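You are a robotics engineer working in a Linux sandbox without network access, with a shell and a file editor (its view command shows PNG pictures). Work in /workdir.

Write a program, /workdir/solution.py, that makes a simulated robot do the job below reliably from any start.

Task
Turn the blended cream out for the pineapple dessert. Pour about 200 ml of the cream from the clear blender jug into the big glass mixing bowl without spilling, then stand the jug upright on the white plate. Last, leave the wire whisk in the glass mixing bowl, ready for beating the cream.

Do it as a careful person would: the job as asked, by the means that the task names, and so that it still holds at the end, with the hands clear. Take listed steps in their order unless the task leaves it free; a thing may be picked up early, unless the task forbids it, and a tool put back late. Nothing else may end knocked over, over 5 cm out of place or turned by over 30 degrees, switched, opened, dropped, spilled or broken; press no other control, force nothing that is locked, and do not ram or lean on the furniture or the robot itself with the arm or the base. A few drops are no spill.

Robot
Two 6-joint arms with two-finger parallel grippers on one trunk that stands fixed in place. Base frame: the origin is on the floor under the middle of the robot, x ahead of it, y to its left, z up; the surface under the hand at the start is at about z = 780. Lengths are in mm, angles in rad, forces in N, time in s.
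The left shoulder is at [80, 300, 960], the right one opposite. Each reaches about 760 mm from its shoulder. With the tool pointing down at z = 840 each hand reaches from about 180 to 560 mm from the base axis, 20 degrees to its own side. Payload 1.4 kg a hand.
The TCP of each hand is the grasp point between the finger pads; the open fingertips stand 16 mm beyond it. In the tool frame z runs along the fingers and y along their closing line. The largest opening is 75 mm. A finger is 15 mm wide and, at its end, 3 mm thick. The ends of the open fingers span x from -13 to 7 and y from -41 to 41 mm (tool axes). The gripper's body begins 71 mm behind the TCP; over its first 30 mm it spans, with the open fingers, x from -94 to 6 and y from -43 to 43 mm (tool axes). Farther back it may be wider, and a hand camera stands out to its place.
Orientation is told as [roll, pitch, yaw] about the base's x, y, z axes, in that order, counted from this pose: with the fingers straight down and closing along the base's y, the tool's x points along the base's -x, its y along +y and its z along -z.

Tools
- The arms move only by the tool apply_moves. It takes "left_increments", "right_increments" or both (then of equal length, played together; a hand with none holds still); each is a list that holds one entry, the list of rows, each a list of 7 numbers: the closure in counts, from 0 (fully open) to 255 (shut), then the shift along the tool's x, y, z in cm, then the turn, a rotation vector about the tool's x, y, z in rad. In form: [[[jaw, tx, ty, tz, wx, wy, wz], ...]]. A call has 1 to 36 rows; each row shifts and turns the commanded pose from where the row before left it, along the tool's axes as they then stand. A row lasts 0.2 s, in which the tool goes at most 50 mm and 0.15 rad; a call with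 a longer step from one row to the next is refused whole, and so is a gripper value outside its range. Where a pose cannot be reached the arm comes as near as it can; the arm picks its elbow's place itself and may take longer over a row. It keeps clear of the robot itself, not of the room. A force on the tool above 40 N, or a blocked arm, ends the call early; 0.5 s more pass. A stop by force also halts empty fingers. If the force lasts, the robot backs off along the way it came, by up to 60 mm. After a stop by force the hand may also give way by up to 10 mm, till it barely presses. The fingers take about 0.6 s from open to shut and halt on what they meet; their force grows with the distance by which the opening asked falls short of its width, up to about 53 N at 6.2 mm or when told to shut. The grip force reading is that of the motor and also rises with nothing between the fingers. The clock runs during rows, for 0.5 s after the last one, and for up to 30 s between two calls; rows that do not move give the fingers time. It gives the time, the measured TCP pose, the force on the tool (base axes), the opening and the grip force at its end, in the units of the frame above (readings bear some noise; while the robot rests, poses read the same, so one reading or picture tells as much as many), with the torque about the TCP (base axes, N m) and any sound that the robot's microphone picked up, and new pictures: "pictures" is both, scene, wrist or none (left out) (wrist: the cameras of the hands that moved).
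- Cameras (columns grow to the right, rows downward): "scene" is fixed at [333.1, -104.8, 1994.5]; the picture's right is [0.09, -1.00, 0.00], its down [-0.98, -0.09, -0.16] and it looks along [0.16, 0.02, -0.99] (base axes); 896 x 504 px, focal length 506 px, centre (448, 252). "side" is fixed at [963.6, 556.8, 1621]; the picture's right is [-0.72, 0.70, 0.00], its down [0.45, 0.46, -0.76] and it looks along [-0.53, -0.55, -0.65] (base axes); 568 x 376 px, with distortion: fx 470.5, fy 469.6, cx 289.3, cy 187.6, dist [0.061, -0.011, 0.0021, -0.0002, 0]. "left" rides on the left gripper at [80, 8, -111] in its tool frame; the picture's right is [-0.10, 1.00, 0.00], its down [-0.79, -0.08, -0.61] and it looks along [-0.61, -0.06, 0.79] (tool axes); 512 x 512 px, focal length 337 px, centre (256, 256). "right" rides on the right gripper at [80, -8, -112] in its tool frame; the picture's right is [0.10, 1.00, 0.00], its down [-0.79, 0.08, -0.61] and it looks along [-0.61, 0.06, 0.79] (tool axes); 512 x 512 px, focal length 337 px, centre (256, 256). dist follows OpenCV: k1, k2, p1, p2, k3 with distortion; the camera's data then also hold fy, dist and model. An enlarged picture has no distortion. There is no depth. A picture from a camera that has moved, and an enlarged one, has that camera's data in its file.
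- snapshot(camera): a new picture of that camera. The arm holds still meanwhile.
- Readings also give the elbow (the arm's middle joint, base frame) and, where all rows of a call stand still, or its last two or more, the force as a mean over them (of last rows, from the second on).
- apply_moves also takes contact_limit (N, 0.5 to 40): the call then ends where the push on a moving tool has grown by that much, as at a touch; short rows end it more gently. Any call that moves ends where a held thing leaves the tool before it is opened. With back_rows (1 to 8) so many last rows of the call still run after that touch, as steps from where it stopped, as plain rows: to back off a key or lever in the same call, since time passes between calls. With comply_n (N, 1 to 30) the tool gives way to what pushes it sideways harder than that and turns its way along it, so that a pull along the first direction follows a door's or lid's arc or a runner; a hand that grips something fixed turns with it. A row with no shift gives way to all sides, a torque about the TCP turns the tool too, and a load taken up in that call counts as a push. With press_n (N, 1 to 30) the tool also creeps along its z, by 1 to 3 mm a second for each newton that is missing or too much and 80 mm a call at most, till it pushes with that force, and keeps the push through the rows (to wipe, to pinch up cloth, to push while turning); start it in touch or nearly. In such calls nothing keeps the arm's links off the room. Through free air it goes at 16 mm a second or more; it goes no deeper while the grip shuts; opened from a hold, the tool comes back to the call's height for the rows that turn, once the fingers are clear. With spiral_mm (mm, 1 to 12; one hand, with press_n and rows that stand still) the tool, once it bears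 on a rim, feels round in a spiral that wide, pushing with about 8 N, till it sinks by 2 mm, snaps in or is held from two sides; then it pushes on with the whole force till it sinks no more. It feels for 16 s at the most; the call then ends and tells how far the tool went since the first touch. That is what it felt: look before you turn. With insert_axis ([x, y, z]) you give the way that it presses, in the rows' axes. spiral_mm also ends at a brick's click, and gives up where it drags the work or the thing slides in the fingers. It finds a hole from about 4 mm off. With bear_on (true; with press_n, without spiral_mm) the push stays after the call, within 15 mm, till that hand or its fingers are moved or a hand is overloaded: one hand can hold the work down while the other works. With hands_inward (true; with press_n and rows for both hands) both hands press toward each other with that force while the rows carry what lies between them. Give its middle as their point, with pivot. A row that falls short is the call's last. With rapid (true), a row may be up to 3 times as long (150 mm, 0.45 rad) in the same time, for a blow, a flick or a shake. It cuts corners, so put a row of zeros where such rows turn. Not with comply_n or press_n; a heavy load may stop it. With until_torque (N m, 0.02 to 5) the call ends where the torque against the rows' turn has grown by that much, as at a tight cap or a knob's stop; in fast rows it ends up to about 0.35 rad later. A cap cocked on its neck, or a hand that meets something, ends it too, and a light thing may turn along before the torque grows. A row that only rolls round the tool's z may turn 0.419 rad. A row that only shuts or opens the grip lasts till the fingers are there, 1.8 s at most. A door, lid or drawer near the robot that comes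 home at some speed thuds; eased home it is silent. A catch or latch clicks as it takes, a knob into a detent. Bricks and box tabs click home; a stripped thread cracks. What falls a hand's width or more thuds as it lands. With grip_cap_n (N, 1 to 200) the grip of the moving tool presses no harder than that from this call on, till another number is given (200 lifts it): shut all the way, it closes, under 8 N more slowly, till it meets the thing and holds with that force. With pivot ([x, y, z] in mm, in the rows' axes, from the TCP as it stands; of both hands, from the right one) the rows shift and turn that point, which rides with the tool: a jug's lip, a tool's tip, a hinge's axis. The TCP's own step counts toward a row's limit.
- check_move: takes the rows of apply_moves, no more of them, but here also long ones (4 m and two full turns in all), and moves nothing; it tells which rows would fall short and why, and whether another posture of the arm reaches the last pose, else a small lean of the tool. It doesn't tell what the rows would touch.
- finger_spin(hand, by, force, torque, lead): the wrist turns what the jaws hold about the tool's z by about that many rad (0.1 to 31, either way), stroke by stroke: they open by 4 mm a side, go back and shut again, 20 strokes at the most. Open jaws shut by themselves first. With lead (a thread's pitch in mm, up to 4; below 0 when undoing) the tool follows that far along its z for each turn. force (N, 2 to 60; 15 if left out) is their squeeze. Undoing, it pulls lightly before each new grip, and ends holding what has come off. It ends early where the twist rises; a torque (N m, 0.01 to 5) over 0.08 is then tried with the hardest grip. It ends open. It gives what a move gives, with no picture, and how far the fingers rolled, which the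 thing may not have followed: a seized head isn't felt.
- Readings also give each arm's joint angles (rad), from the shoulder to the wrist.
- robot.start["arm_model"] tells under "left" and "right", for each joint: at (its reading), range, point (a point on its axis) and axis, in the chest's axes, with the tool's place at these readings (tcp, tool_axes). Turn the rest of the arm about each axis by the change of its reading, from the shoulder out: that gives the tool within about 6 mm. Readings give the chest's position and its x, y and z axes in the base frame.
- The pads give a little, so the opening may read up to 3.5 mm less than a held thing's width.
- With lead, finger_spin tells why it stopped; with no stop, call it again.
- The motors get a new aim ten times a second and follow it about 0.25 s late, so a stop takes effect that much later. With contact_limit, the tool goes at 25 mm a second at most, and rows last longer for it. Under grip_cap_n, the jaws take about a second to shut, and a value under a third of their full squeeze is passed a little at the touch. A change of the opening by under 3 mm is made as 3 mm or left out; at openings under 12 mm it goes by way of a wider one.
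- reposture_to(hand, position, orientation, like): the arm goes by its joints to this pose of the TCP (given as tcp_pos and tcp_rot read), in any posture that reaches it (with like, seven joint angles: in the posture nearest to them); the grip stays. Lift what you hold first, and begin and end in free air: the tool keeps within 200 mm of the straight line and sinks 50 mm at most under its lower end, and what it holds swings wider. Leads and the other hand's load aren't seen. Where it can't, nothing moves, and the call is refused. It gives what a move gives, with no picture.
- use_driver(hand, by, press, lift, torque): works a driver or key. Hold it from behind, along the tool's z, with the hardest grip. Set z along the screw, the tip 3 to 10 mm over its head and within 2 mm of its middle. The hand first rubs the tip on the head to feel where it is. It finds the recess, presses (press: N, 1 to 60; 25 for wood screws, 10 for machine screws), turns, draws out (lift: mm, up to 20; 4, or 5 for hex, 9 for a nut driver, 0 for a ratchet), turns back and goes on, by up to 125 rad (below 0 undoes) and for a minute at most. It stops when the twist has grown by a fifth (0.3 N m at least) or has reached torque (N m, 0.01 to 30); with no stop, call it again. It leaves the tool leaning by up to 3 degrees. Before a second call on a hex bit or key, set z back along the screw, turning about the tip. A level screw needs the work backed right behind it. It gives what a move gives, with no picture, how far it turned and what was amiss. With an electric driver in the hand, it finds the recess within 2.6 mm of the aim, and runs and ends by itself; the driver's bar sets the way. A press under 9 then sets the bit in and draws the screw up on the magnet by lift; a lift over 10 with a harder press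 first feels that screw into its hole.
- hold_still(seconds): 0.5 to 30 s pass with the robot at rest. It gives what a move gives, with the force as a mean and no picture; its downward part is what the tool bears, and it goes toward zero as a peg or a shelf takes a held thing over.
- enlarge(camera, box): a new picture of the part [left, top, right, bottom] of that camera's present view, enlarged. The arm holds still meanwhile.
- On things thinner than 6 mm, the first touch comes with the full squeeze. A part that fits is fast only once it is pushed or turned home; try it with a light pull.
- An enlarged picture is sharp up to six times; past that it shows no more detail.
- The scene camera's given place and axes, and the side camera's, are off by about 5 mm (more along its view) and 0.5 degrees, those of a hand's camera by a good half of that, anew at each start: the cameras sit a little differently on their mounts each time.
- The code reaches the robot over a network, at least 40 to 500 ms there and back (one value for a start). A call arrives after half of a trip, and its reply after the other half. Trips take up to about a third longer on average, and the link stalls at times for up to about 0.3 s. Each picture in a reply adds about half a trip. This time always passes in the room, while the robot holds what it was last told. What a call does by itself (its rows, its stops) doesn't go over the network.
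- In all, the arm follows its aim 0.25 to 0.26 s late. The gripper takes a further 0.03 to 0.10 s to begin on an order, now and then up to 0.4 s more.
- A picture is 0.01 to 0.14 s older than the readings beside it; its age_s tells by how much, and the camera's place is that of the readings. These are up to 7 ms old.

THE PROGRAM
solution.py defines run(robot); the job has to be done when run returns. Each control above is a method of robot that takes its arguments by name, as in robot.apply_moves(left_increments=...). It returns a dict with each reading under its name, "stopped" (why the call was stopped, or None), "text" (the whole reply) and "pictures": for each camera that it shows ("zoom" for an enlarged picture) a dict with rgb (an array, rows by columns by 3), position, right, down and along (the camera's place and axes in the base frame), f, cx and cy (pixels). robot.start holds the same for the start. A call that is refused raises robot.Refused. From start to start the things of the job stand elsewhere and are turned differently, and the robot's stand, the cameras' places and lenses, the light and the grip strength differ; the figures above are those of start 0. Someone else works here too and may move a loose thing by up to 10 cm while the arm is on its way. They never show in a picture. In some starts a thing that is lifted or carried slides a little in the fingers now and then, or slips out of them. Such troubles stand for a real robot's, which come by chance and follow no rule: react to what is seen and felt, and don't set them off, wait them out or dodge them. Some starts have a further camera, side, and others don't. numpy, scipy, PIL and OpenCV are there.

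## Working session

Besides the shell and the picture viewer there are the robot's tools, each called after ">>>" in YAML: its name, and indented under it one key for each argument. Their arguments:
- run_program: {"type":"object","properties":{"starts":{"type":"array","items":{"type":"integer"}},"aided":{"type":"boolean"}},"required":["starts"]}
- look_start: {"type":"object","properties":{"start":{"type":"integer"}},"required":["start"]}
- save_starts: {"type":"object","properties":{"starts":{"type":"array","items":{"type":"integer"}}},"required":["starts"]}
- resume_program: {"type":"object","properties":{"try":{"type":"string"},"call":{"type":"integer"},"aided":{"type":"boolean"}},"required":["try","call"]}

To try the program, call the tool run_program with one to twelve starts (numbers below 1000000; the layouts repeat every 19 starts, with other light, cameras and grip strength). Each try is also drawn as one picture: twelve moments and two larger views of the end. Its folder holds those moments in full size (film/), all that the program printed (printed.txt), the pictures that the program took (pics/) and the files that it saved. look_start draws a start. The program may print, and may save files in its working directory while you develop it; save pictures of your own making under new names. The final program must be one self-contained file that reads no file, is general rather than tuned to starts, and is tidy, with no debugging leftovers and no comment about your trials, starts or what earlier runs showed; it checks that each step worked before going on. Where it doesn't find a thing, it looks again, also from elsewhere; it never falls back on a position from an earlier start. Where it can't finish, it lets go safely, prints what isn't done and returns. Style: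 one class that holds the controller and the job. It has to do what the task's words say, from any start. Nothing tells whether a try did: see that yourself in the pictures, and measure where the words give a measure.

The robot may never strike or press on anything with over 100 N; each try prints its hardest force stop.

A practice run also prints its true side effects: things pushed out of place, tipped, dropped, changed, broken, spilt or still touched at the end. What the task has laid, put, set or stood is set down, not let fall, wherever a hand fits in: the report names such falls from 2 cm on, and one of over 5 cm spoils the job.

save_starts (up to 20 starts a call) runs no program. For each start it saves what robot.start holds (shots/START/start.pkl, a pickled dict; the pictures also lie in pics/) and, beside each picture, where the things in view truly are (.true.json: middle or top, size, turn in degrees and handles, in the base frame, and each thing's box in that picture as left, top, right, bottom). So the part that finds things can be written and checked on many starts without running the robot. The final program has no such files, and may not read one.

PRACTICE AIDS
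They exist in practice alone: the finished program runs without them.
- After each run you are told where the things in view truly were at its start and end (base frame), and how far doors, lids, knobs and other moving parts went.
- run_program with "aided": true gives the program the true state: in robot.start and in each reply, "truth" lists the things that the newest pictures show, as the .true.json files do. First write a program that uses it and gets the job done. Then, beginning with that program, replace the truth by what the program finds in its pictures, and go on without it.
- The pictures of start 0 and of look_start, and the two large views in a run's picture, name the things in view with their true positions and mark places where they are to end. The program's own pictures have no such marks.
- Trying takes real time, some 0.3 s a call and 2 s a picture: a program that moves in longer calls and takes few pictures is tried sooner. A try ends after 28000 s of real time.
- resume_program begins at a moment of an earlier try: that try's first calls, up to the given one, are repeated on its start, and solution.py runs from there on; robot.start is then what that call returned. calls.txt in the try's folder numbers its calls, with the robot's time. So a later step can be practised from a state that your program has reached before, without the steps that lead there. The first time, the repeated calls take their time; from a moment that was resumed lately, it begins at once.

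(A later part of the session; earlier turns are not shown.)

```bash
cd /workdir/dev; sed -n 400,800p job.py
```

```text
    def withdraw(self, arm, stops):
        """Draw the fingers back along their length and up, by these amounts in turn, and park the arm."""
        p, R = forward(arm.side, arm.aim)[:2]
        arm.trim = np.zeros(6)
        for k, (back, up) in enumerate(stops):
            self.straight(arm, p - back * R[:, 2] + up * UP, step=12 + 8 * k)
        self.park(arm)

    def let_go(self, arm, grip):
        self.hold = None
        self.play(arm, [self.joints(arm)] * 2, load=0.0)
        self.set_jaw(arm, AJAR)
        if np.linalg.norm(self.pose(arm)[0] - arm.command[0]) > 20:
            self.resync(arm)
        self.withdraw(arm, grip.approach[-2::-1])

    def take_jug(self, arm, grip):
        if not self.reach_for(arm, grip):
            return
        self.set_jaw(arm, SHUT)
        found = self.look("jug", *self.seen["jug"], [10, 10, 6, 0.01, 0.01, 0.06], share=0.6)
        if not found or not 11 < self.gap(arm) < 20:
            self.let_go(arm, grip)
            return
        arm.aim, arm.trim = self.joints(arm), np.zeros(6)
        self.hold = SimpleNamespace(arm=arm, nominal=grip, standing=True)
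        self.tie(*self.resting("jug", found.origin, yaw_of(found.R)))
        self.hold.home = self.hold.pose

    def tie(self, origin, R):
        """Note where the held jug is while the arm aims as it does now."""
        hold = self.hold
        p, axes = forward(hold.arm.side, hold.arm.aim)[:2]
        hold.grip = SimpleNamespace(point=hold.nominal.point, axes=R.T @ axes)
        hold.offset = p - origin - R @ hold.grip.point
        hold.origin, hold.R = origin, R
        hold.pose = np.r_[origin, yaw_of(R), tilt_of(R)]
        hold.arm.centre = hold.nominal.axes.T @ (JUG_CENTRE - hold.nominal.point)

    def move_jug(self, way, load=None):
        """Take the held jug through the poses of way."""
        hold = self.hold
        arm, axes = hold.arm, heading(way[:, 3], way[:, 4])
        path = self.hand_at(arm, hold.grip, way[:, :3] + hold.offset, axes)[0]
        load = np.broadcast_to(self.weight() if load is None else load, len(path))
        path += (arm.aim - self.hand_at(arm, hold.grip, hold.pose[:3] + hold.offset, heading(*hold.pose[3:]))[0]) \
            * (1 - np.linspace(0, 1, min(len(path), 4) + 1)[1:].take(range(len(path)), mode="clip"))[:, None]
        hold.pose, hold.origin, hold.R = way[-1], way[-1, :3], axes[-1]
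        went = self.play(arm, path, load)
        if self.gap(arm) < 8:
            self.let_go(arm, hold.nominal)
            raise RuntimeError("the jug has slipped out of the fingers")
        if not went:
            p, axes = forward(arm.side, arm.aim)[:2]
            R = axes @ hold.grip.axes.T
            self.tie(p - hold.offset - R @ hold.grip.point, R)
            raise RuntimeError("the arm with the jug was stopped")

    def carry(self, goal, land=False):
        """Take the held jug to goal; with land, let what is under it take its weight there."""
        hold = self.hold
        way = self.route(hold.arm, hold.grip, hold.pose, goal)
        shares = np.ones(len(way))
        if hold.standing:
            way, shares = np.vstack([[hold.pose] * 3, way]), np.r_[0.3, 0.6, 0.85, shares]
        if land:
            way, shares = np.vstack([way, [way[-1]] * 6]), np.r_[shares, 1 - ease(5), 0]
        hold.standing = land
        self.move_jug(way, shares * self.weight())

    def see_held(self, tie=True):
        """See where the held jug has really got to."""
        hold = self.hold
        for spread, tries in (([12, 12, 14, 0.06, 0.06, 0.06], 8000), ([30, 30, 30, 0.2, 0.2, 0.2], 60000)):
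            found = self.look("jug", hold.origin, hold.R, spread, tries=tries, share=0.7)
            if found:
                if tie:
                    self.tie(found.origin, found.R)
                return found
        return None

    def set_down(self, goal, onto=None):
        """Stand the jug under the pose goal and let go; where the arm can hover there, line it up first."""
        hold = self.hold
        if self.bearing_ease(hold.arm, hold.grip, goal[:3], heading(goal[3])) > -0.2:
            self.carry(goal)
            for _ in range(4):
                if not self.see_held() or (np.linalg.norm(hold.pose[:2] - goal[:2]) < 4 and hold.R[2, 2] > np.cos(0.03)):
                    break
                goal = np.r_[goal[:3], hold.pose[3], 0]
                self.move_jug(hold.pose + (goal - hold.pose) * ease(5)[:, None])
            if onto:
                self.confirm(onto)
            rest = np.r_[goal[:2], goal[2] - HOVER - 3, hold.pose[3], 0]
            way = np.vstack([hold.pose + (rest - hold.pose) * ease(12)[:, None], [rest] * 7])
            self.move_jug(way, self.weight() * np.r_[np.ones(12), 1 - ease(6), 0])
        else:
            rest = goal - [0, 0, HOVER, 0, 0]
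            self.carry(rest, land=True)
        self.seen["jug"] = np.r_[rest[:2], goal[2] - HOVER], heading(rest[3])
        self.let_go(hold.arm, hold.nominal)

    def turn_jug(self, arm, grip, angle):
        """Pinch the rim and turn the jug where it stands."""
        if not self.reach_for(arm, grip):
            return
        self.set_jaw(arm, SHUT)
        p, R = self.pose(arm)
        axis = p - R @ grip.axes.T @ (grip.point * [1, 1, 0])
        swings = heading(angle * ease(int(abs(angle) / 0.05) + 5))
        self.play(arm, inverse(arm.side, axis + swings @ (p - axis), swings @ R)[0])
        origin, R = self.seen["jug"]
        self.seen["jug"] = origin, heading(angle) @ R
        self.let_go(arm, grip)

    def fetch_jug(self, goal_for):
        """Get the jug into a hand that can take it to goal_for(arm, grip, start); returns that pose."""
        grips = [(arm, grip) for arm in self.arms.values() for grip in HANDLE_GRIPS]
        for _ in range(10):
            hold = self.hold
            goal = goal_for(hold.arm, hold.nominal, hold.pose) if hold else None
            if goal is not None:
                return goal
            if not hold:
                for name in ("jug", "bowl", "plate"):
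                    self.locate(name)
                with suppress(RuntimeError):
                    self.locate("whisk")
            takers = [grip for grip in grips if goal_for(*grip) is not None]
            if not takers:
                raise RuntimeError("no arm can bring the jug to where it is needed")
            if hold:
                goal = self.swapping_goal(hold.arm, hold.nominal, hold.pose, takers)
                if goal is None:
                    raise RuntimeError("there is no place to pass the jug on")
                self.set_down(goal)
                continue
            origin, R = self.seen["jug"]
            start = np.r_[origin, yaw_of(R), 0]
            handy = sorted((grip for grip in grips if self.approach_ease(*grip, origin, R) > 0),
                           key=lambda grip: -self.approach_ease(*grip, origin, R))
            grip = next((grip for grip in handy if goal_for(*grip, start) is not None), None) \
                or next((grip for grip in handy if self.swapping_goal(*grip, start, takers) is not None), None)
            if grip:
                self.take_jug(*grip)
                continue
            turning = self.best_turn(takers)
            if turning is None:
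                raise RuntimeError("no hand can get at the jug's handle")
            self.turn_jug(*turning)
        raise RuntimeError("the jug could not be taken by its handle")

    # ------------------------------------------------------------ pouring

    def tip(self, yaw, tilt, step):
        """Tilt the jug about its lip over the bowl, by about a step a row."""
        hold = self.hold
        goal = self.over_bowl(hold.pose[3] + wrap(yaw - hold.pose[3]), tilt)
        shift = np.linalg.norm(lip_of(goal) - lip_of(hold.pose))
        n = int(1.5 * max(abs(tilt - hold.pose[4]) / step, shift / 8)) + 3
        load = self.weight()
        self.volume = min(self.volume, volume_kept(tilt))
        self.move_jug(hold.pose + (goal - hold.pose) * ease(n)[:, None], np.linspace(load, self.weight(), n))

    def watch_lip(self, yaw, tie):
        """The jug as it is seen over the bowl, and how far its lip is from where it belongs."""
        found = self.see_held(tie)
        if not found:
            self.tip(yaw, REST_TILT, 0.05)
            raise RuntimeError("the jug does not show over the bowl")
        return found, np.linalg.norm(found.origin + found.R @ LIP - lip_of(self.over_bowl(yaw, tilt_of(found.R))))

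    def pour_to(self, yaw, tilt):
        """Tip the jug by small steps up to a tilt and let the cream run. Returns the tilt that was reached."""
        hold = self.hold
        resting = hold.pose
        onset = min(tilt_to_keep(self.volume), tilt) - 0.05
        for k in range(4):
            self.tip(yaw, onset - 0.02, 0.035)
            self.watch_lip(yaw, True)
            self.tip(yaw, onset, 0.02)
            found, astray = self.watch_lip(yaw, False)
            if astray < 14:
                break
        try:
            self.confirm("bowl")
        except RuntimeError:
            self.move_jug(hold.pose + (resting - hold.pose) * ease(12)[:, None])
            raise
        for _ in range(12):
            missing = tilt - tilt_of(found.R)
            if missing < 0.004 or astray > 35:
                break
            self.tip(yaw, hold.pose[4] + (min(missing - 0.008, 0.04) if missing > 0.02 else missing), 0.008)
            found, astray = self.watch_lip(yaw, False)
        if astray < 35:
            self.reading = self.robot.hold_still(seconds=7)
        return tilt_of(found.R)

    def gauge(self, yaw, reached):
        """Tip the jug back and measure what is left; where the cream is out of sight, go by the tilt reached."""
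        self.tip(yaw, REST_TILT, 0.05)
        self.reading = self.robot.hold_still(seconds=4)
        volume, plainness = self.measure_cream([self.watch_lip(yaw, True)[0]])
        return volume if plainness > 0.19 else volume_kept(reached)

    def pour_cream(self):
        """Pour in portions, each a little short of what is still wanted, and measure after each."""
        if self.keep is None:
            self.volume = self.measure_standing()
            self.keep = max(self.volume - PORTION - 3, 20)
        goal = self.fetch_jug(self.pouring_goal)
        self.carry(goal)
        yaw, tilt = goal[3], tilt_to_keep(self.keep) - 0.02
        self.watch_lip(yaw, True)
        for _ in range(5):
            self.confirm("bowl")
            reached = self.pour_to(yaw, tilt)
            self.volume = self.gauge(yaw, reached)
            if self.volume < self.keep + 8:
                return
            tilt = reached + min(tilt_to_keep(self.keep) - tilt_to_keep(self.volume), 0.05)
        raise RuntimeError("too little cream has come out")

    # ------------------------------------------------------------ the jug on the plate

    def on_plate(self):
        jug, plate = self.locate("jug"), self.locate("plate")
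        return np.linalg.norm((jug.origin - plate.origin)[:2]) < 30

    def place_jug(self):
        if self.hold:
            self.locate("plate")
        if self.hold or not self.on_plate():
            self.set_down(self.fetch_jug(self.plate_goal), "plate")
            if not self.on_plate():
                raise RuntimeError("the jug does not stand in the middle of the plate")

    # ------------------------------------------------------------ the whisk

    def bowl_goal(self, arm, grip):
        """Pose of the whisk with its wires on the bowl's floor and its handle on the rim that suits this grip best."""
        yaws, rolls = (a.ravel() for a in np.meshgrid(np.radians(np.arange(-180, 180, 10.0)), np.arange(-0.9, 1, 0.15)))
        axes = heading(yaws, 0.47) @ turn(np.multiply.outer(rolls, [1.0, 0, 0]))
        origins = self.seen["bowl"][0] + 28 * heading(yaws)[..., 0] + 42 * UP - 92 * axes[..., 0]
        around = self.posts("whisk", "bowl")
        rim = np.c_[self.seen["bowl"][0][:2] + circle(112, 0, 36)[1:, :2], np.tile([9, TABLE + BOWL_HEIGHT], (36, 1))]
        merit = np.minimum(self.approach_ease(arm, grip, origins, axes, around),
                           self.approach_ease(arm, grip, origins + 60 * UP, axes, around))
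        origins, axes, merit = (a[merit > 0] for a in (origins, axes, merit))
        merit *= self.approach_ease(arm, grip, origins, axes, rim).clip(max=0.4) / (1 + np.abs((axes @ grip.axes)[:, 2, 1]))
        return (origins[merit.argmax()], axes[merit.argmax()]) if (merit > 0).any() else None

    def table_goal(self, arm, grip):
        """A free place on the table where this grip can leave the whisk for the other hand."""
        x, y, yaws = (a.ravel() for a in np.meshgrid(np.arange(430, 600, 30.0), np.arange(-100, 110, 30.0),
                                                     np.radians(np.arange(-180, 180, 15.0))))
        origins, axes = np.c_[x, y, TABLE + WHISK_HEIGHT + 0 * x], heading(yaws, WHISK_SLOPE)
        balls = place(WHISK_BALLS, origins, axes)
        room = np.maximum(*gaps(balls, WHISK_BALLS[:, 3], self.posts("whisk"))).min((-1, -2))
        merit = np.min([(room - 15) / 25, (balls[..., 0].min(-1) - 400) / 25,
                        self.approach_ease(arm, grip, origins, axes)], 0)
        origins, axes, merit = (a[merit > 0] for a in (origins, axes, merit))
        other = next(other for other in self.arms.values() if other is not arm)
        handy = [self.approach_ease(other, g, origins, axes) for g in WHISK_GRIPS if self.bowl_goal(other, g)]
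        merit = np.minimum(merit, np.max([0 * merit, *handy], 0))
        return (origins[merit.argmax()], axes[merit.argmax()]) if (merit > 0).any() else None

    def plan_whisk(self):
        """Arm, grip and the function that gives its goal: the bowl if it can be reached."""
        options = [(min(self.approach_ease(arm, grip, *self.seen["whisk"]), 0.7) * grip.liking
                    * 0.7 ** sum(grip is used for used in self.tried), arm, grip)
                   for arm in self.arms.values() for grip in WHISK_GRIPS]
        options.sort(key=lambda option: -option[0])
        for goal_for in (self.bowl_goal, self.table_goal):
            for merit, arm, grip in options:
                if merit > 0 and goal_for(arm, grip):
                    return arm, grip, goal_for
        raise RuntimeError("no hand can get at the whisk")

    def carry_whisk(self, origin, R):
        """Bring the held whisk to hover over this pose."""
        arm, grip = self.hold.arm, self.hold.nominal
        carried = np.c_[(WHISK_BALLS[:, :3] - grip.point) @ grip.axes, WHISK_BALLS[:, 3]]
        arm.trim = np.zeros(6)
        if self.hold.standing:
            self.hold.standing = False
            p, axes = self.pose(arm)
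            self.straight(arm, p - 35 * axes[:, 2] + 40 * UP, step=12)
        if self.gap(arm) > 12:
            self.travel(arm, self.hand_at(arm, grip, origin, R, 0, 110)[0], carried=carried)
        if self.gap(arm) <= 12:
            self.let_go(arm, grip)
            raise RuntimeError("the whisk has slipped out of the fingers")

    def lay_whisk(self, origin, R):
        """Lower the hovering whisk into this pose and let go."""
        arm = self.hold.arm
        aim = origin + R @ self.hold.nominal.point
        self.straight(arm, aim + 55 * UP, step=12)
        self.trim(arm)
        self.set_jaw(arm, SHUT)
        found = self.look("whisk", origin + 50 * UP, R, [14, 14, 3, 0.05, 0.05, 0.06], tries=12000, share=1.1)
        if found:
            aim[:2] += np.clip(origin - found.origin, -30, 30)[:2]
        self.straight(arm, aim + 35 * UP, step=8)
        for depth in (8, 20, 32):
            self.straight(arm, aim - depth * UP, step=5)
            if self.pose(arm)[0][2] > aim[2] - depth + 11:
                break
        self.let_go(arm, self.hold.nominal)

    def take_whisk(self):
        self.locate("whisk")
        arm, grip, goal_for = self.plan_whisk()
        self.tried.append(grip)
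        if not self.reach_for(arm, grip):
            raise RuntimeError("the whisk has been moved")
        self.set_jaw(arm, SHUT)
        if not 14 < self.gap(arm) < 24:
            self.let_go(arm, grip)
            raise RuntimeError("the fingers have missed the whisk's handle")
        self.hold = SimpleNamespace(arm=arm, nominal=grip, goal_for=goal_for, standing=True,
                                    home=self.seen.pop("whisk"))

    def in_bowl(self):
        """Whether the whisk shows in the bowl, lying any way round."""
        middle, R = self.locate("bowl").origin + 84 * UP, heading(0.0, 0.47)
        if any(self.look("whisk", middle, R, [50, 50, 5, 0.06, 0.06, np.pi], camera, 60000, 1.55)
               for camera in ("scene", "side") if camera in self.cameras):
            return True
        arm = self.arms["left" if middle[1] > 0 else "right"]
        self.overlook(arm, middle)
        found = self.look("whisk", middle, R, [70, 70, 15, 0.08, 0.08, np.pi], arm.name, 60000, 1.55)
        self.park(arm)
        return bool(found)

    def place_whisk(self):
        if not self.hold and "whisk" not in self.seen and self.in_bowl():
            return
        for _ in range(2):
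            self.locate("bowl")
            if not self.hold:
                self.take_whisk()
            goal_for = self.hold.goal_for
            goal = goal_for(self.hold.arm, self.hold.nominal)
            if not goal:
                self.put_back()
                raise RuntimeError("the whisk cannot be brought to the bowl")
            self.carry_whisk(*goal)
            self.confirm("bowl")
            self.lay_whisk(*goal)
            if goal_for == self.bowl_goal:
                break
        if not self.in_bowl():
            raise RuntimeError("the whisk does not lie in the bowl")

    # ------------------------------------------------------------ the job

    def survey(self):
        """Take the hands out of the view and find the jug."""
        for arm in self.arms.values():
            self.straight(arm, arm.command[0] + [-40, 0, 70], step=45, jaw=AJAR)
            self.play(arm, arm.aim + (PARKED - arm.aim) * ease(12)[:, None])
        self.back = max(self.back, self.locate("jug").origin[0] + 50)

    def put_back(self):
        """Return what is in a hand to where it was taken from."""
        if self.hold and self.hold.nominal.thing == "jug":
            self.set_down(self.hold.home + [0, 0, HOVER, 0, 0])
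        elif self.hold:
            self.carry_whisk(*self.hold.home)
            self.lay_whisk(*self.hold.home)

    def achieve(self, step):
        """Try a step until it has worked. Returns what went wrong last if it never does."""
        for _ in range(7):
            try:
                return step()
            except (RuntimeError, self.robot.Refused) as error:
                trouble = str(error)
        return trouble

    def run(self):
        steps = [(self.survey, "finding the jug"), (self.pour_cream, "pouring the cream"),
                 (self.place_jug, "standing the jug on the plate"), (self.place_whisk, "leaving the whisk in the bowl"),
                 (self.place_jug, "checking that the jug still stands on the plate")]
        for k, (step, _) in enumerate(steps):
            trouble = self.achieve(step)
            if trouble:
                self.achieve(self.put_back)
                print(f"Stopped because {trouble}. Not done: {', '.join(title for _, title in steps[k:])}.")
                return
        print("The cream is poured, the jug stands on the plate and the whisk lies in the bowl.")
```

```bash
cd /workdir/dev; cat dbg.py f3.py mk.sh u2.py; cat mock.py; ls; ls /workdir
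```

```text
# ======== development logging ========
import pickle, time, traceback, os
np.set_printoptions(linewidth=200, suppress=True, precision=1)
LOG = open('log.txt', 'w')
def log(*a):
    print(*a, file=LOG); LOG.flush()
class Counted:
    def __init__(s, robot, n=0): s.r = robot; s.n = n; s.start = robot.start; s.Refused = robot.Refused; s.last = robot.start; s.truth = {}; s.note(robot.start)
    def note(s, r):
        t = r.get('truth')
        if t:
            for x in (t['things'] if isinstance(t, dict) else t): s.truth[x['name']] = x
    def __getattr__(s, k):
        f = getattr(s.r, k)
        def g(**kw):
            s.n += 1; r = f(**kw); s.last = r if 'time' in r else s.last; s.note(r)
            if r.get('stopped'): log('  !! call', s.n, 'stopped:', r['stopped'])
            for line in r.get('text', '').split('\n'):
                if 'sound' in line.lower() or 'hear' in line.lower() or 'short' in line.lower(): log('  ~~ call', s.n, line[:200])
            return r
        return g
NAMES = dict(jug='blender jug', bowl='glass mixing bowl', plate='side plate', whisk='whisk')
def fp(o, R): return '(%.0f %.0f %.0f y%.1f t%.1f s%.1f)' % (*o, np.degrees(yaw_of(R)), np.degrees(tilt_of(R)), np.degrees(np.arcsin(R[2, 1])))
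def show(a):
    if isinstance(a, SimpleNamespace):
        if hasattr(a, 'side'): return a.name
        if hasattr(a, 'score'): return fp(a.origin, a.R) + ' %.3f' % a.score
        if hasattr(a, 'point'):
            return next((f'{n}{k}' for n in ('HANDLE_GRIPS', 'RIM_GRIPS', 'WHISK_GRIPS') for k, g in enumerate(globals().get(n, [])) if g is a), 'grip')
    if isinstance(a, np.ndarray):
        if a.shape == (5,): return '[%.0f %.0f %.0f y%.1f t%.1f]' % (*a[:3], *np.degrees(a[3:]))
        if a.size > 6: return '<%s>' % 'x'.join(map(str, a.shape))
        return str(np.round(a, 2).tolist())
    if isinstance(a, (tuple, list)): return '(' + ', '.join(map(show, a)) + ')'
    if isinstance(a, (float, np.floating)): return '%.2f' % a
    if callable(a): return a.__name__
    return str(a)[:60]
DEPTH = [0]
def traced(name):
    f = getattr(CreamJob, name, None)
    if f is None: return
    if isinstance(CreamJob.__dict__[name], staticmethod): f = (lambda f0: lambda self, *a, **k: f0(*a, **k))(f)
    def g(self, *a, **k):
        log('  ' * DEPTH[0] + f'[{self.robot.n}|{self.robot.last.get("time", 0):.0f}s] {name}', *map(show, a))
        DEPTH[0] += 1
        try: r = f(self, *a, **k)
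        except RuntimeError as e:
            if DEPTH[0] == 1: log('  !! RAISED', e)
            raise
        finally: DEPTH[0] -= 1
        if r is not None: log('  ' * DEPTH[0] + f'  {name} ->', show(r))
        return r
    g.__name__ = name
    setattr(CreamJob, name, g)
for _n in TRACE if 'TRACE' in globals() else ('search scan in_bowl gauge take_jug turn_jug set_down let_go carry fetch_jug reach_for pour_to pour_cream measure_cream plan_whisk measure_standing take_whisk put_back lay_whisk place_jug place_whisk recover give_up').split(): traced(_n)
_fit = fit
FITS = []
def fit(picture, outline, origin, R, spread, rng, tries=6000, keep=3):
    r = _fit(picture, outline, origin, R, spread, rng, tries, keep)
    name = next((n for n, t in THINGS.items() if t.outline is outline), '?')
    cam = 'wrist' if picture['position'][2] < 1500 and picture['position'][0] < 800 and picture['rgb'].shape[0] == picture['rgb'].shape[1] else 'fixed'
    d = R.T @ (r.origin - origin)
    log('  ' * DEPTH[0] + f'[{JOB[0].robot.n}] fit {name} f{picture["f"]:.0f}', show(r), 'd', np.round(d), np.round(np.degrees(turn_vector(R.T @ r.R)), 1))
    FITS.append((JOB[0].robot.n, name, origin, R, spread, r.origin, r.R, r.score, JOB[0].robot.truth.get(NAMES.get(name)), {k: picture[k] for k in ('f', 'cx', 'cy', 'position')})); pickle.dump(FITS, open('fits.pkl', 'wb'))
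    return r
_play = CreamJob.play
def play(self, arm, path, load=None, jaw=None):
    ok = _play(self, arm, path, load, jaw)
    if VERBOSE or not ok or arm.load or (self.pose(arm)[0][2] < 1000 and len(path) and arm.aim is not None):
        p, R = self.pose(arm); a, B = forward(arm.side, arm.aim)[:2]
        log('  ' * DEPTH[0] + f'[{self.robot.n}] {arm.name} at', np.round(p), 'err', np.round(p - a), np.round(np.degrees(turn_vector(R @ B.T)), 1), 'lag %.0f' % np.linalg.norm(p - arm.command[0]), 'gap', self.gap(arm), 'F', self.reading[arm.name + '_contact_force'])
    return ok
CreamJob.play = play
JOB = [None]; VERBOSE = False
def checkpoint(job, tag):
    d = {k: v for k, v in job.__dict__.items() if k not in ('robot',)}
    pickle.dump(d, open(f'ck_{tag}.pkl', 'wb')); log('CHECKPOINT', tag, 'call', job.robot.n)
def restore(robot, path):
    job = CreamJob.__new__(CreamJob); job.__dict__.update(pickle.load(open(path, 'rb'))); job.robot = Counted(robot); JOB[0] = job
    return job
def begin(robot):
    JOB[0] = CreamJob(Counted(robot)); return JOB[0]
def guarded(f):
    def run(robot):
        try: f(robot)
        except Exception: log(traceback.format_exc()); print('EXC')
    return run

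_mc = CreamJob.measure_cream
def measure_cream(self, jugs, up=None):
    jugs = list(jugs)
    if len(jugs) > 1: log('   each', [show(_mc(self, [j], up)) for j in jugs])
    return _mc(self, jugs, up)
CreamJob.measure_cream = measure_cream
_ach=CreamJob.achieve
def achieve(self,step):
    r=_ach(self,step); checkpoint(self,step.__name__); return r
CreamJob.achieve=achieve
@guarded
def run(robot):
    j=begin(robot); j.run()
    if not j.hold:
        global PORTION; PORTION=0
        v=j.measure_standing(); log('FINAL keep',j.keep,'wedge',j.volume,'upright',v); print('poured', j.keep+203-v)
#!/bin/bash
cd /workdir/dev; cat sol.py job.py dbg.py "$@" > ../solution.py; python -c "import ast;ast.parse(open('/workdir/solution.py').read())"
exec(open('/workdir/dev/sol.py').read())
from util import *
import glob,pickle,time,sys
np.set_printoptions(linewidth=200,suppress=True,precision=2)
NAMES=dict(jug='blender jug',bowl='glass mixing bowl',plate='side plate',whisk='whisk')
def truepose(i,name,T=None):
    t=(T or truth(i))[NAMES[name]]; y=np.radians(t['yaw'])
    if name=='jug': return np.array([*t['centre'][:2],780.])+heading(y)@[19.5,0,0],heading(y)
    if name=='whisk': return np.array([*t['centre'][:2],799.7]),heading(y,-.073)
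    return np.array([*t['centre'][:2],780.]),np.eye(3)
def draw(c,o,R,M,s=1,im=None,col=(255,0,0)):
    im=cv2.resize(c['rgb'],None,fx=s,fy=s,interpolation=cv2.INTER_CUBIC) if im is None else im
    u,v,_=trace(c,M,o[None],R[None])
    for a,b in zip(u[0],v[0]):
        if abs(a)<3000 and abs(b)<3000: cv2.circle(im,(int(((a+.5)*s-.5)*16),int(((b+.5)*s-.5)*16)),16,col,-1,cv2.LINE_AA,4)
    return im
def pic(path,near):
    c=load(path.replace('.png','')); c['maps']=line_maps(c,near); return c
def fp(o, R): return '(%.0f %.0f %.0f y%.1f t%.1f s%.1f)' % (*o, np.degrees(yaw_of(R)), np.degrees(tilt_of(R)), np.degrees(np.arcsin(R[2, 1])))
rng=np.random.default_rng(0)
def runfits(run):
    """fits logged in a run, each with its picture path"""
    F=pickle.load(open(f'/workdir/runs/{run}/fits.pkl','rb')); P=[p for p in sorted(glob.glob(f'/workdir/runs/{run}/pics/*.png')) if not p.split('/')[-1].startswith('000')]
    return F,P
def fitpics(run):
    """(fit tuple, picture path) for each logged fit"""
    F,P=runfits(run); C=[json.load(open(p[:-4]+'.json')) for p in P]; out=[]; k=0
    for f in F:
        for j in range(k,len(P)):
            c=C[j]
            if np.allclose(c['position'],f[9]['position'],atol=.06) and abs(c['f']-f[9]['f'])<.1 and abs(c['cx']-f[9]['cx'])<.1 and abs(c['cy']-f[9]['cy'])<.1:
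                out.append((f,P[j])); k=j+1; break
    return out
exec(open('u2.py').read()); exec(open('job.py').read())
import traceback
class Mock:
    class Refused(Exception): pass
    def __init__(s,i,shift=None):
        s.start=pickle.load(open('../shots/0/start.pkl','rb')); s.t=0; s.n=0; s.r=dict(s.start); s.notes=[]; s.world={n:truepose(i,n) for n in NAMES}; s.V=275; s.minm=9; s.maxsag=0; s.minc=(999,'')
        for n,d in (shift or {}).items(): s.world[n]=(s.world[n][0]+d,s.world[n][1])
        s.cmd={h:(np.array(s.start[h+'_tcp_pos']),Rotation.from_euler('xyz',s.start[h+'_tcp_rot']).as_matrix()@POINTING_DOWN) for h in SIDES}
    def hold_still(s,seconds): s.t+=seconds; s.n+=1; return s.r
    def apply_moves(s,pictures=None,**kw):
        (k,rows),=kw.items(); h=k.split('_')[0]; rows=rows[0]; assert 1<=len(rows)<=36; p,R=s.cmd[h]; arm=s.job.arms[h]
        for r in rows:
            assert np.linalg.norm(r[1:4])<=5 and np.linalg.norm(r[4:])<=.15 and np.isfinite(r).all()
            p,R=p+R@np.array(r[1:4])*10,R@turn(r[4:]); m=inverse(arm.side,p,R)[1]; s.minm=min(s.minm,m)
        s.cmd[h]=p,R; s.t+=.2*len(rows)+.7; s.n+=1; s.r=dict(s.r); s.r['stopped']=None
        a,B=forward(arm.side,arm.aim)[:2]; s.r[h+'_tcp_pos']=a; s.r[h+'_tcp_rot']=Rotation.from_matrix(B@POINTING_DOWN.T).as_euler('xyz'); s.r[h+'_finger_gap']=15 if rows[-1][0]==255 else 40
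        return s.r
class MJ(CreamJob):
    def look(s,name,origin,R,*a,**k): s.robot.t+=1; return SimpleNamespace(origin=origin,R=R,score=.4,picture=None)
    def search(s,name): o,R=s.robot.world[name]; return SimpleNamespace(origin=o,R=R,score=.4,picture=None)
    def measure_cream(s,jugs,up=None): return s.robot.V,.5
    def scan(s,name,*a): return s.search(name)
    def in_bowl(s): return np.linalg.norm((s.robot.world['whisk'][0]-s.robot.world['bowl'][0])[:2])<80
    def play(s,arm,path,load=None,jaw=None):
        path=np.array(path); held=[s.hold.nominal.thing] if s.hold else []
        m=np.minimum(path-LOWER,UPPER-path).min()
        if m<.02: s.robot.notes.append(f'!limit{m:.2f}@{sys._getframe(2).f_code.co_name}')
        if sys._getframe(1).f_code.co_name=='travel':
            c=clearance(arm.side,path,s.posts(*held)).min()
            if c<s.robot.minc[0]: s.robot.minc=(round(c),sys._getframe(2).f_code.co_name)
        r=super().play(arm,path,load,jaw)
        s.robot.maxsag=max(s.robot.maxsag,np.linalg.norm(arm.command[0]-forward(arm.side,arm.aim)[0]))
        if s.hold and s.hold.nominal.thing=='jug': s.robot.V=min(s.robot.V,volume_kept(s.hold.pose[4]) if s.hold.pose[4]>1 else 999)
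        return r
    def take_jug(s,arm,grip): s.robot.notes.append(f'take{arm.name[0]}{"+-"[grip is HANDLE_GRIPS[1]]}'); super().take_jug(arm,grip)
    def turn_jug(s,arm,grip,a): s.robot.notes.append(f'turn{arm.name[0]}{np.degrees(a):.0f}'); super().turn_jug(arm,grip,a)
    def set_down(s,g,*a): s.robot.notes.append('down%s(%d,%d,%d)'%('' if s.bearing_ease(s.hold.arm,s.hold.grip,g[:3],heading(g[3]))>-.2 else '!',*g[:2],np.degrees(g[3]))); super().set_down(g,*a)
    def lay_whisk(s,o,R):
        g=s.hold.nominal; s.robot.notes.append(f'whisk{s.hold.arm.name[0]}{[k for k,x in enumerate(WHISK_GRIPS) if x is g][0]}y{np.degrees(yaw_of(R)):.0f}'); s.robot.world['whisk']=o,R; super().lay_whisk(o,R)
def go(i,shift=None):
    r=Mock(i,shift); j=MJ(r); r.job=j; t=time.time(); import io,contextlib; b=io.StringIO()
    try:
        with contextlib.redirect_stdout(b): j.run()
    except Exception as e: print(i,"EXC",repr(e),traceback.extract_tb(e.__traceback__)[-1][1:3])
    out=b.getvalue().strip(); ok=out.startswith('The cream')
    return ok,f"{i} {shift or ''} {' '.join(r.notes)} V{r.V:.0f} t{r.t:.0f} n{r.n} m{r.minm:.2f} sag{r.maxsag:.0f} c{r.minc} cpu{time.time()-t:.0f} "+('' if ok else out[:70])
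if __name__=='__main__':
    for i in map(int,sys.argv[1:]) if sys.argv[1:] else range(19): print(go(i)[1],flush=True)
base.py
base2.py
base3.py
cal.py
dbg.py
e1.py
e10.py
e11.py
e12.py
e13.py
e14.py
e15.py
e16.py
e17.py
e2.py
e3.py
e4.py
e5.py
e6.py
e7.py
e8.py
e9.py
f1.py
f2.py
f3.py
geo.py
job.py
job_029.py
kin.py
mk.sh
mock.py
mr.py
ov.py
plan1.py
plan2.py
plan3.py
plan4.py
plan5.py
see.py
sol.py
sol_029.py
stub.py
t1.py
t2.py
t3.py
t4.py
t5.py
t6.py
t7.py
u2.py
util.py
v.py
v1
wb.py
whiskfits.pkl
dev
pics
runs
shots
solution.py
start0
```

```bash
cd /workdir/runs; ls | tail -15; ls 030* | head -20; d=$(ls -d 030*30 2>/dev/null | head -1); echo $d
```

```text
029_start2
029_start7
029_start9
030_start22
030_start23
030_start25
030_start27
030_start30
030_start31
030_start32
030_start33
030_start34
030_start35
030_start36
030_start37
030_start22:
calls.txt
ck_place_jug.pkl
ck_place_whisk.pkl
ck_pour_cream.pkl
ck_survey.pkl
film
film.png
fits.pkl
log.txt
pics
printed.txt
solution.py

030_start23:
calls.txt
ck_pour_cream.pkl
ck_put_back.pkl
ck_survey.pkl
film
030_start30
```

```bash
cd /workdir/runs; grep -n "turn_jug" 030_start30/log.txt | head; sed -n 1,75p 030_start30/log.txt | cut -c1-190; echo; grep -n -A32 "turn_jug" 029_start7/log.txt | head -60 | cut -c1-190
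```

```text
47:    [28|60s] turn_jug left RIM_GRIPS5 -0.79
62:    [51|102s] turn_jug left RIM_GRIPS6 -0.79
[1] left at [361. 302. 950.] err [ 2. -1. -5.] [ 0.   0.5 -0. ] lag 5 gap 40.0 F [3.5, 1.2, 0.1]
[3] right at [ 357. -303.  950.] err [-1.  0. -4.] [ 0.   0.7 -0. ] lag 4 gap 40.0 F [3.3, -0.8, -1.1]
[4|10s] search jug
  [4|10s] scan jug scene [620, 20] 220 280
    [5] fit jug f657 (670 69 778 y173.8 t0.1 s0.3) 0.444 d [50. 49. -2.] [ -0.1   0.4 173.8]
    scan -> (670 69 778 y173.8 t0.1 s0.3) 0.444
  [6] fit jug f1342 (670 68 778 y173.7 t0.1 s0.4) 0.516 d [-0.  1. -2.] [ 0.4  0.1 -0.1]
  search -> (670 68 778 y173.7 t0.1 s0.4) 0.516
CHECKPOINT survey call 6
[6|10s] pour_cream
  [6|10s] measure_standing
    [7] fit jug f1336 (670 68 777 y174.1 t0.1 s0.3) 0.518 d [-0.  0. -3.] [0.3 0.1 0.4]
    [9] fit jug f337 (682 55 813 y172.6 t3.0 s1.4) 0.204 d [-14.  12.  33.] [ 1.5  3.  -1.4]
    [11] fit jug f924 (684 54 813 y173.7 t3.6 s1.4) 0.407 d [-1.  1. -1.] [-0.   0.6  1.1]
    [14] fit jug f337 (670 79 785 y-179.9 t0.7 s-0.8) 0.296 d [  1. -11.   5.] [-0.8  0.6  6. ]
    [16] fit jug f993 (669 77 785 y-179.8 t1.0 s-0.4) 0.423 d [1. 1. 0.] [0.4 0.4 0.1]
    [17|35s] measure_cream ((670 68 777 y174.1 t0.1 s0.3) 0.518) [0.0, 0.0, 1.0]
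      measure_cream -> (252.00, 0.57)
    [17|35s] measure_cream ((684 54 813 y173.7 t3.6 s1.4) 0.407) [0.0, 0.0, 1.0]
      measure_cream -> (260.00, 0.49)
    [17|35s] measure_cream ((669 77 785 y-179.8 t1.0 s-0.4) 0.423) [0.0, 0.0, 1.0]
      measure_cream -> (261.00, 0.45)
   each ['(252.00, 0.57)', '(260.00, 0.49)', '(261.00, 0.45)']
    [17|35s] measure_cream ((670 68 777 y174.1 t0.1 s0.3) 0.518, (684 54 813 y173.7 t3.6 s1.4) 0.407, (669 77 785 y-179.8 t1.0 s-0.4) 0.423) [0.0, 0.0, 1.0]
      measure_cream -> (257.00, 1.45)
    measure_standing -> 257.00
  [17|35s] fetch_jug pouring_goal
    [18] fit jug f1336 (670 68 777 y174.1 t0.1 s0.3) 0.517 d [-0. -0. -3.] [0.3 0.1 0. ]
    [18|35s] search bowl
      [19|39s] scan bowl right [590, -260] 200 280
        [20] fit bowl f337 (633 -170 771 y0.0 t-0.4 s-1.3) 0.331 d [43. 90. -9.] [-1.3 -0.4  0. ]
        scan -> (633 -170 771 y0.0 t-0.4 s-1.3) 0.331
      [22] fit bowl f1928 (639 -149 785 y0.0 t-0.6 s-0.0) 0.213 d [ 6. 21.  5.] [-0.  -0.6 -0. ]
      search -> (639 -149 785 y0.0 t-0.6 s-0.0) 0.213
    [22|45s] search plate
      [22|45s] scan plate scene [540, 280] 210 260
        [23] fit plate f642 (504 349 781 y0.0 t0.0 s-0.1) 0.693 d [-36.  69.   1.] [-0.1  0.   0. ]
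        scan -> (504 349 781 y0.0 t0.0 s-0.1) 0.693
      [24] fit plate f1408 (503 347 779 y0.0 t-0.1 s-0.3) 0.693 d [-1. -2. -1.] [-0.3 -0.1  0. ]
      search -> (503 347 779 y0.0 t-0.1 s-0.3) 0.693
    [24|45s] search whisk
      [25|54s] scan whisk right [460, -20] 150 260
        [26] fit whisk f337 (473 28 792 y-93.3 t-6.5 s-3.9) 0.451 d [13. 48. -9.] [-11.7   1.4 -92.5]
        scan -> (473 28 792 y-93.3 t-6.5 s-3.9) 0.451
      [28] fit whisk f1381 (471 17 800 y-88.3 t-4.1 s0.2) 0.439 d [11. -2. -1.] [0.6 0.1 4.9]
      search -> (471 17 800 y-88.3 t-4.1 s0.2) 0.439
    [28|60s] turn_jug left RIM_GRIPS5 -0.79
      [28|60s] reach_for left RIM_GRIPS5
        [30] fit jug f1336 (670 68 777 y174.1 t0.1 s0.3) 0.516 d [-0. -0. -3.] [ 0.3  0.1 -0. ]
        [32] fit jug f337 (689 51 794 y171.5 t1.8 s4.7) 0.248 d [-21.  14.   4.] [ 4.7  1.7 -2.6]
        [34] fit jug f337 (698 60 796 y171.1 t0.6 s3.8) 0.212 d [ -8. -10.   3.] [-0.9 -1.2 -0.4]
        reach_for -> True
      [38|87s] let_go left RIM_GRIPS5
    [46] fit jug f1348 (684 102 777 y123.6 t0.1 s0.1) 0.380 d [ 18. -33.  -3.] [ 0.1  0.1 -5.5]
    [46|102s] scan jug scene [669.97, 67.64, 780.0] 120 120
      [47] fit jug f1088 (685 104 778 y160.7 t0.2 s0.2) 0.485 d [15. 37. -2.] [ -0.3   0.4 160.7]
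      scan -> (685 104 778 y160.7 t0.2 s0.2) 0.485
    [48] fit jug f1288 (685 103 778 y160.9 t0.2 s0.3) 0.498 d [-0.  1. -2.] [0.3 0.2 0.2]
    [49] fit bowl f1890 (635 -154 781 y-0.3 t0.5 s0.4) 0.232 d [-3. -5.  1.] [ 0.4  0.5 -0.3]
    [50] fit plate f1408 (503 347 779 y0.4 t-0.1 s-0.3) 0.693 d [-0. -0. -1.] [-0.3 -0.1  0.4]
    [51] fit whisk f1394 (471 24 799 y-88.6 t-3.7 s0.1) 0.450 d [-7.  0. -0.] [ 0.1  0.5 -0.3]
    [51|102s] turn_jug left RIM_GRIPS6 -0.79
      [51|102s] reach_for left RIM_GRIPS6
        [53] fit jug f1288 (684 103 778 y160.7 t0.1 s0.3) 0.497 d [-0.  1. -2.] [ 0.3  0.1 -0.2]
        [55] fit jug f337 (704 89 795 y158.5 t2.5 s3.1) 0.236 d [-23.   7.   5.] [ 3.1  2.5 -2.4]
        [57] fit jug f337 (710 96 796 y156.6 t1.5 s3.1) 0.232 d [-4. -8.  2.] [ 0.1 -1.1 -1.9]
        reach_for -> True
      [61|142s] let_go left RIM_GRIPS6
    [69] fit jug f1294 (712 99 777 y119.9 t0.3 s-0.4) 0.106 d [-15. -23.  -3.] [-0.4  0.3  4. ]
    [69|156s] scan jug scene [684.6, 103.23, 780.0] 120 120
      [70] fit jug f1048 (722 151 778 y151.7 t0.4 s0.2) 0.488 d [37. 48. -2.] [ -0.4   0.4 151.7]
      scan -> (722 151 778 y151.7 t0.4 s0.2) 0.488
    [71] fit jug f1212 (722 151 778 y151.3 t0.3 s0.1) 0.489 d [ 0. -0. -2.] [ 0.1  0.3 -0.4]
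    [72] fit bowl f1902 (633 -167 777 y1.2 t-0.4 s0.6) 0.271 d [ -2. -13.  -3.] [ 0.6 -0.4  1.5]
    [73] fit plate f1408 (503 347 779 y0.3 t-0.1 s-0.3) 0.702 d [-0. -0. -1.] [-0.3 -0.1 -0.1]

41:    [30|55s] turn_jug left RIM_GRIPS4 -0.96
42-      [30|55s] reach_for left RIM_GRIPS4
43-        [32] fit jug f1983 (637 6 779 y-175.2 t0.0 s0.2) 0.518 d [-0.  0. -1.] [ 0.2  0.  -0.2]
44-        [34] fit jug f337 (648 -19 797 y-174.5 t2.8 s2.9) 0.272 d [-9. 27.  7.] [2.9 2.8 0.6]
45-        [36] fit jug f337 (646 -15 798 y-173.3 t2.8 s2.8) 0.313 d [ 2. -4.  1.] [-0.1  0.1  1.2]
46-        reach_for -> True
47-      [40|87s] let_go left RIM_GRIPS4
48-    [48] fit jug f1994 (676 18 780 y129.8 t0.3 s0.1) 0.419 d [-17. -38.   0.] [ 0.1  0.3 -0.2]
49-    [49] fit bowl f2664 (635 -239 778 y-0.6 t-0.0 s-0.0) 0.287 d [-1.  2. -2.] [-0.  -0.  -0.5]
50-    [50] fit plate f2167 (635 250 780 y0.3 t-0.3 s-0.4) 0.637 d [-0.  1. -0.] [-0.4 -0.3  0.3]
51-    [51] fit whisk f1808 (451 -35 799 y84.1 t-4.3 s0.3) 0.319 d [-1. -0. -0.] [ 0.3 -0.1 -0. ]
52:    [51|102s] turn_jug left RIM_GRIPS26 -0.52
53-      [51|102s] reach_for left RIM_GRIPS26
54-        [53] fit jug f1994 (676 19 780 y129.5 t0.2 s0.0) 0.444 d [ 0. -1. -0.] [ 0.   0.2 -0.3]
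55-        [55] fit jug f337 (681 -10 798 y140.1 t3.4 s-0.4) 0.333 d [-25.  14.   8.] [-0.7  3.3 10.3]
56-        [57] fit jug f337 (680 -11 796 y141.1 t3.5 s0.1) 0.294 d [-0.  2. -1.] [0.5 0.1 1. ]
57-        [59] left at [645. -72. 998.] err [ -2.  -1. -10.] [0.5 0.5 0.1] lag 17 gap 39.4 F [-3.0, 1.0, 0.4]
58-        reach_for -> True
59-      [60] left at [647. -64. 996.] err [ -0.   8. -13.] [2.9 0.5 1. ] lag 16 gap 11.6 F [-3.1, 2.7, 0.4]
60-      [61] left at [619. -34. 995.] err [ 3.  6. -1.] [2.3 0.1 2.9] lag 8 gap 10.8 F [6.5, -3.7, 6.0]
61-      [61|133s] let_go left RIM_GRIPS26
62-        [62] left at [619. -34. 994.] err [-0. -0. -1.] [ 0.3  0.2 -0. ] lag 5 gap 10.8 F [-8.4, 4.2, -1.8]
63-        [63] left at [618. -35. 995.] err [-1. -1. -0.] [ 0.4  0.2 -0. ] lag 5 gap 39.7 F [-3.0, 2.0, -0.1]
64-    [69] fit jug f1994 (672 25 780 y103.7 t0.3 s-0.1) 0.453 d [7. 2. 0.] [-0.1  0.3  3.9]
65-    [70] fit bowl f2644 (633 -232 781 y-1.6 t0.2 s0.0) 0.287 d [-1.  6.  1.] [ 0.   0.2 -1. ]
66-    [71] fit plate f2167 (635 250 780 y0.2 t-0.3 s-0.4) 0.639 d [ 0. -0. -0.] [-0.4 -0.3 -0.1]
67-    [72] fit whisk f1808 (451 -35 799 y84.1 t-4.1 s0.4) 0.326 d [-1. -0. -1.] [ 0.4  0.1 -0. ]
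68:    [72|148s] turn_jug left RIM_GRIPS24 -0.26
69-      [72|148s] reach_for left RIM_GRIPS24
70-        [74] fit jug f1983 (672 24 780 y103.9 t0.4 s-0.1) 0.457 d [-1. -0. -0.] [-0.1  0.4  0.2]
71-        [76] fit jug f337 (678 -3 798 y107.6 t2.6 s-2.0) 0.329 d [-29.   1.   8.] [-2.1  2.5  3.8]
72-        [78] fit jug f337 (677 -5 797 y106.8 t2.8 s-2.0) 0.278 d [-1.  1. -1.] [ 0.1  0.2 -0.9]
73-        reach_for -> True
74-      [82|178s] let_go left RIM_GRIPS24
75-    [90] fit jug f1983 (695 33 780 y83.8 t0.2 s-0.2) 0.454 d [  8. -23.   0.] [-0.1  0.2 -5. ]
76-    [91] fit bowl f2644 (634 -234 780 y-2.2 t0.2 s0.0) 0.283 d [ 0. -2. -0.] [ 0.   0.2 -0.6]
77-    [92] fit plate f2167 (635 250 780 y0.3 t-0.3 s-0.4) 0.636 d [-0.  0. -0.] [-0.4 -0.3  0.1]
78-    [93] fit whisk f1808 (451 -34 800 y84.1 t-4.2 s0.2) 0.320 d [ 1.  0. -0.] [ 0.2 -0.1  0. ]
79-    [93|193s] take_jug right HANDLE_GRIPS1
80-      [93|193s] reach_for right HANDLE_GRIPS1
81-        [95] fit jug f1983 (695 33 780 y83.8 t0.2 s-0.1) 0.468 d [-0.  0.  0.] [-0.1  0.2 -0. ]
82-        [97] fit jug f337 (693 27 777 y80.5 t-1.4 s1.2) 0.257 d [ -6.   2. -13.] [ 1.1 -1.5 -3.4]
83-        [98] right at [623. -77. 953.] err [-4.  1.  2.] [-0.4  0.4  0.8] lag 5 gap 40.0 F [-3.5, -1.7, 1.9]
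84-        [99] fit jug f337 (694 25 776 y80.1 t-2.0 s0.5) 0.222 d [-2. -2. -0.] [-0.6 -0.5 -0.3]
85-        [100] right at [646. -84. 933.] err [-1.  0. -0.] [-0.1 -0.1 -0.4] lag 4 gap 40.0 F [-8.4, -4.6, 2.0]
86-        [101] right at [688. -90. 924.] err [1. 1. 5.] [ 0.7 -0.9 -0.1] lag 8 gap 40.0 F [-6.1, -2.3, 0.9]
87-        reach_for -> True
88-      [102] right at [691. -88. 926.] err [3. 4. 7.] [ 1.9 -1.3  0.1] lag 10 gap 15.4 F [-4.0, -2.0, 1.0]
89-      [103] fit jug f1983 (696 31 780 y83.7 t1.0 s-0.1) 0.436 d [-1. -0.  0.] [-0.1  1.  -0.1]
90-    fetch_jug -> [453 -414 899 y45.0 t57.3]
91-  [103|221s] carry [453 -414 899 y45.0 t57.3]
92-    [104] right at [ 501. -383. 1082.] err [-1.  2. 11.] [ 0.6 -1.9 -0.2] lag 35 gap 15.4 F [1.5, 1.8, -5.6]
93-  [105] fit jug f2358 (456 -410 914 y44.1 t56.1 s-2.1) 0.428 d [-10.   2.  12.] [-0.3 -1.2 -2.3]
94-  [106] fit bowl f2644 (635 -237 779 y-0.1 t0.2 s-0.0) 0.326 d [ 1. -3. -1.] [-0.   0.2  2.1]
95-  [106|230s] pour_to 0.79 1.31
96-    [107] right at [ 514. -384. 1065.] err [-4. -1.  5.] [ 0.4 -1.  -0.5] lag 40 gap 15.4 F [-9.2, -1.4, -7.8]
97-    [108] fit jug f2358 (447 -424 906 y44.6 t64.3 s0.0) 0.448 d [ 3.  0. -8.] [ 0.4  0.7 -0.2]
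98-    [109] right at [ 518. -380. 1071.] err [-4. -2.  3.] [ 0.4 -1.3 -0.4] lag 42 gap 15.4 F [-4.0, -1.3, -8.7]
99-    [110] fit jug f2358 (451 -421 914 y44.9 t64.7 s-0.0) 0.455 d [ 0. -1. -2.] [ 0.1 -0.1 -0.1]
100-    [111] right at [ 523. -374. 1074.] err [-3. -1.  4.] [ 0.3 -1.3 -0.3] lag 40 gap 15.4 F [-5.7, -1.9, -7.4]
```

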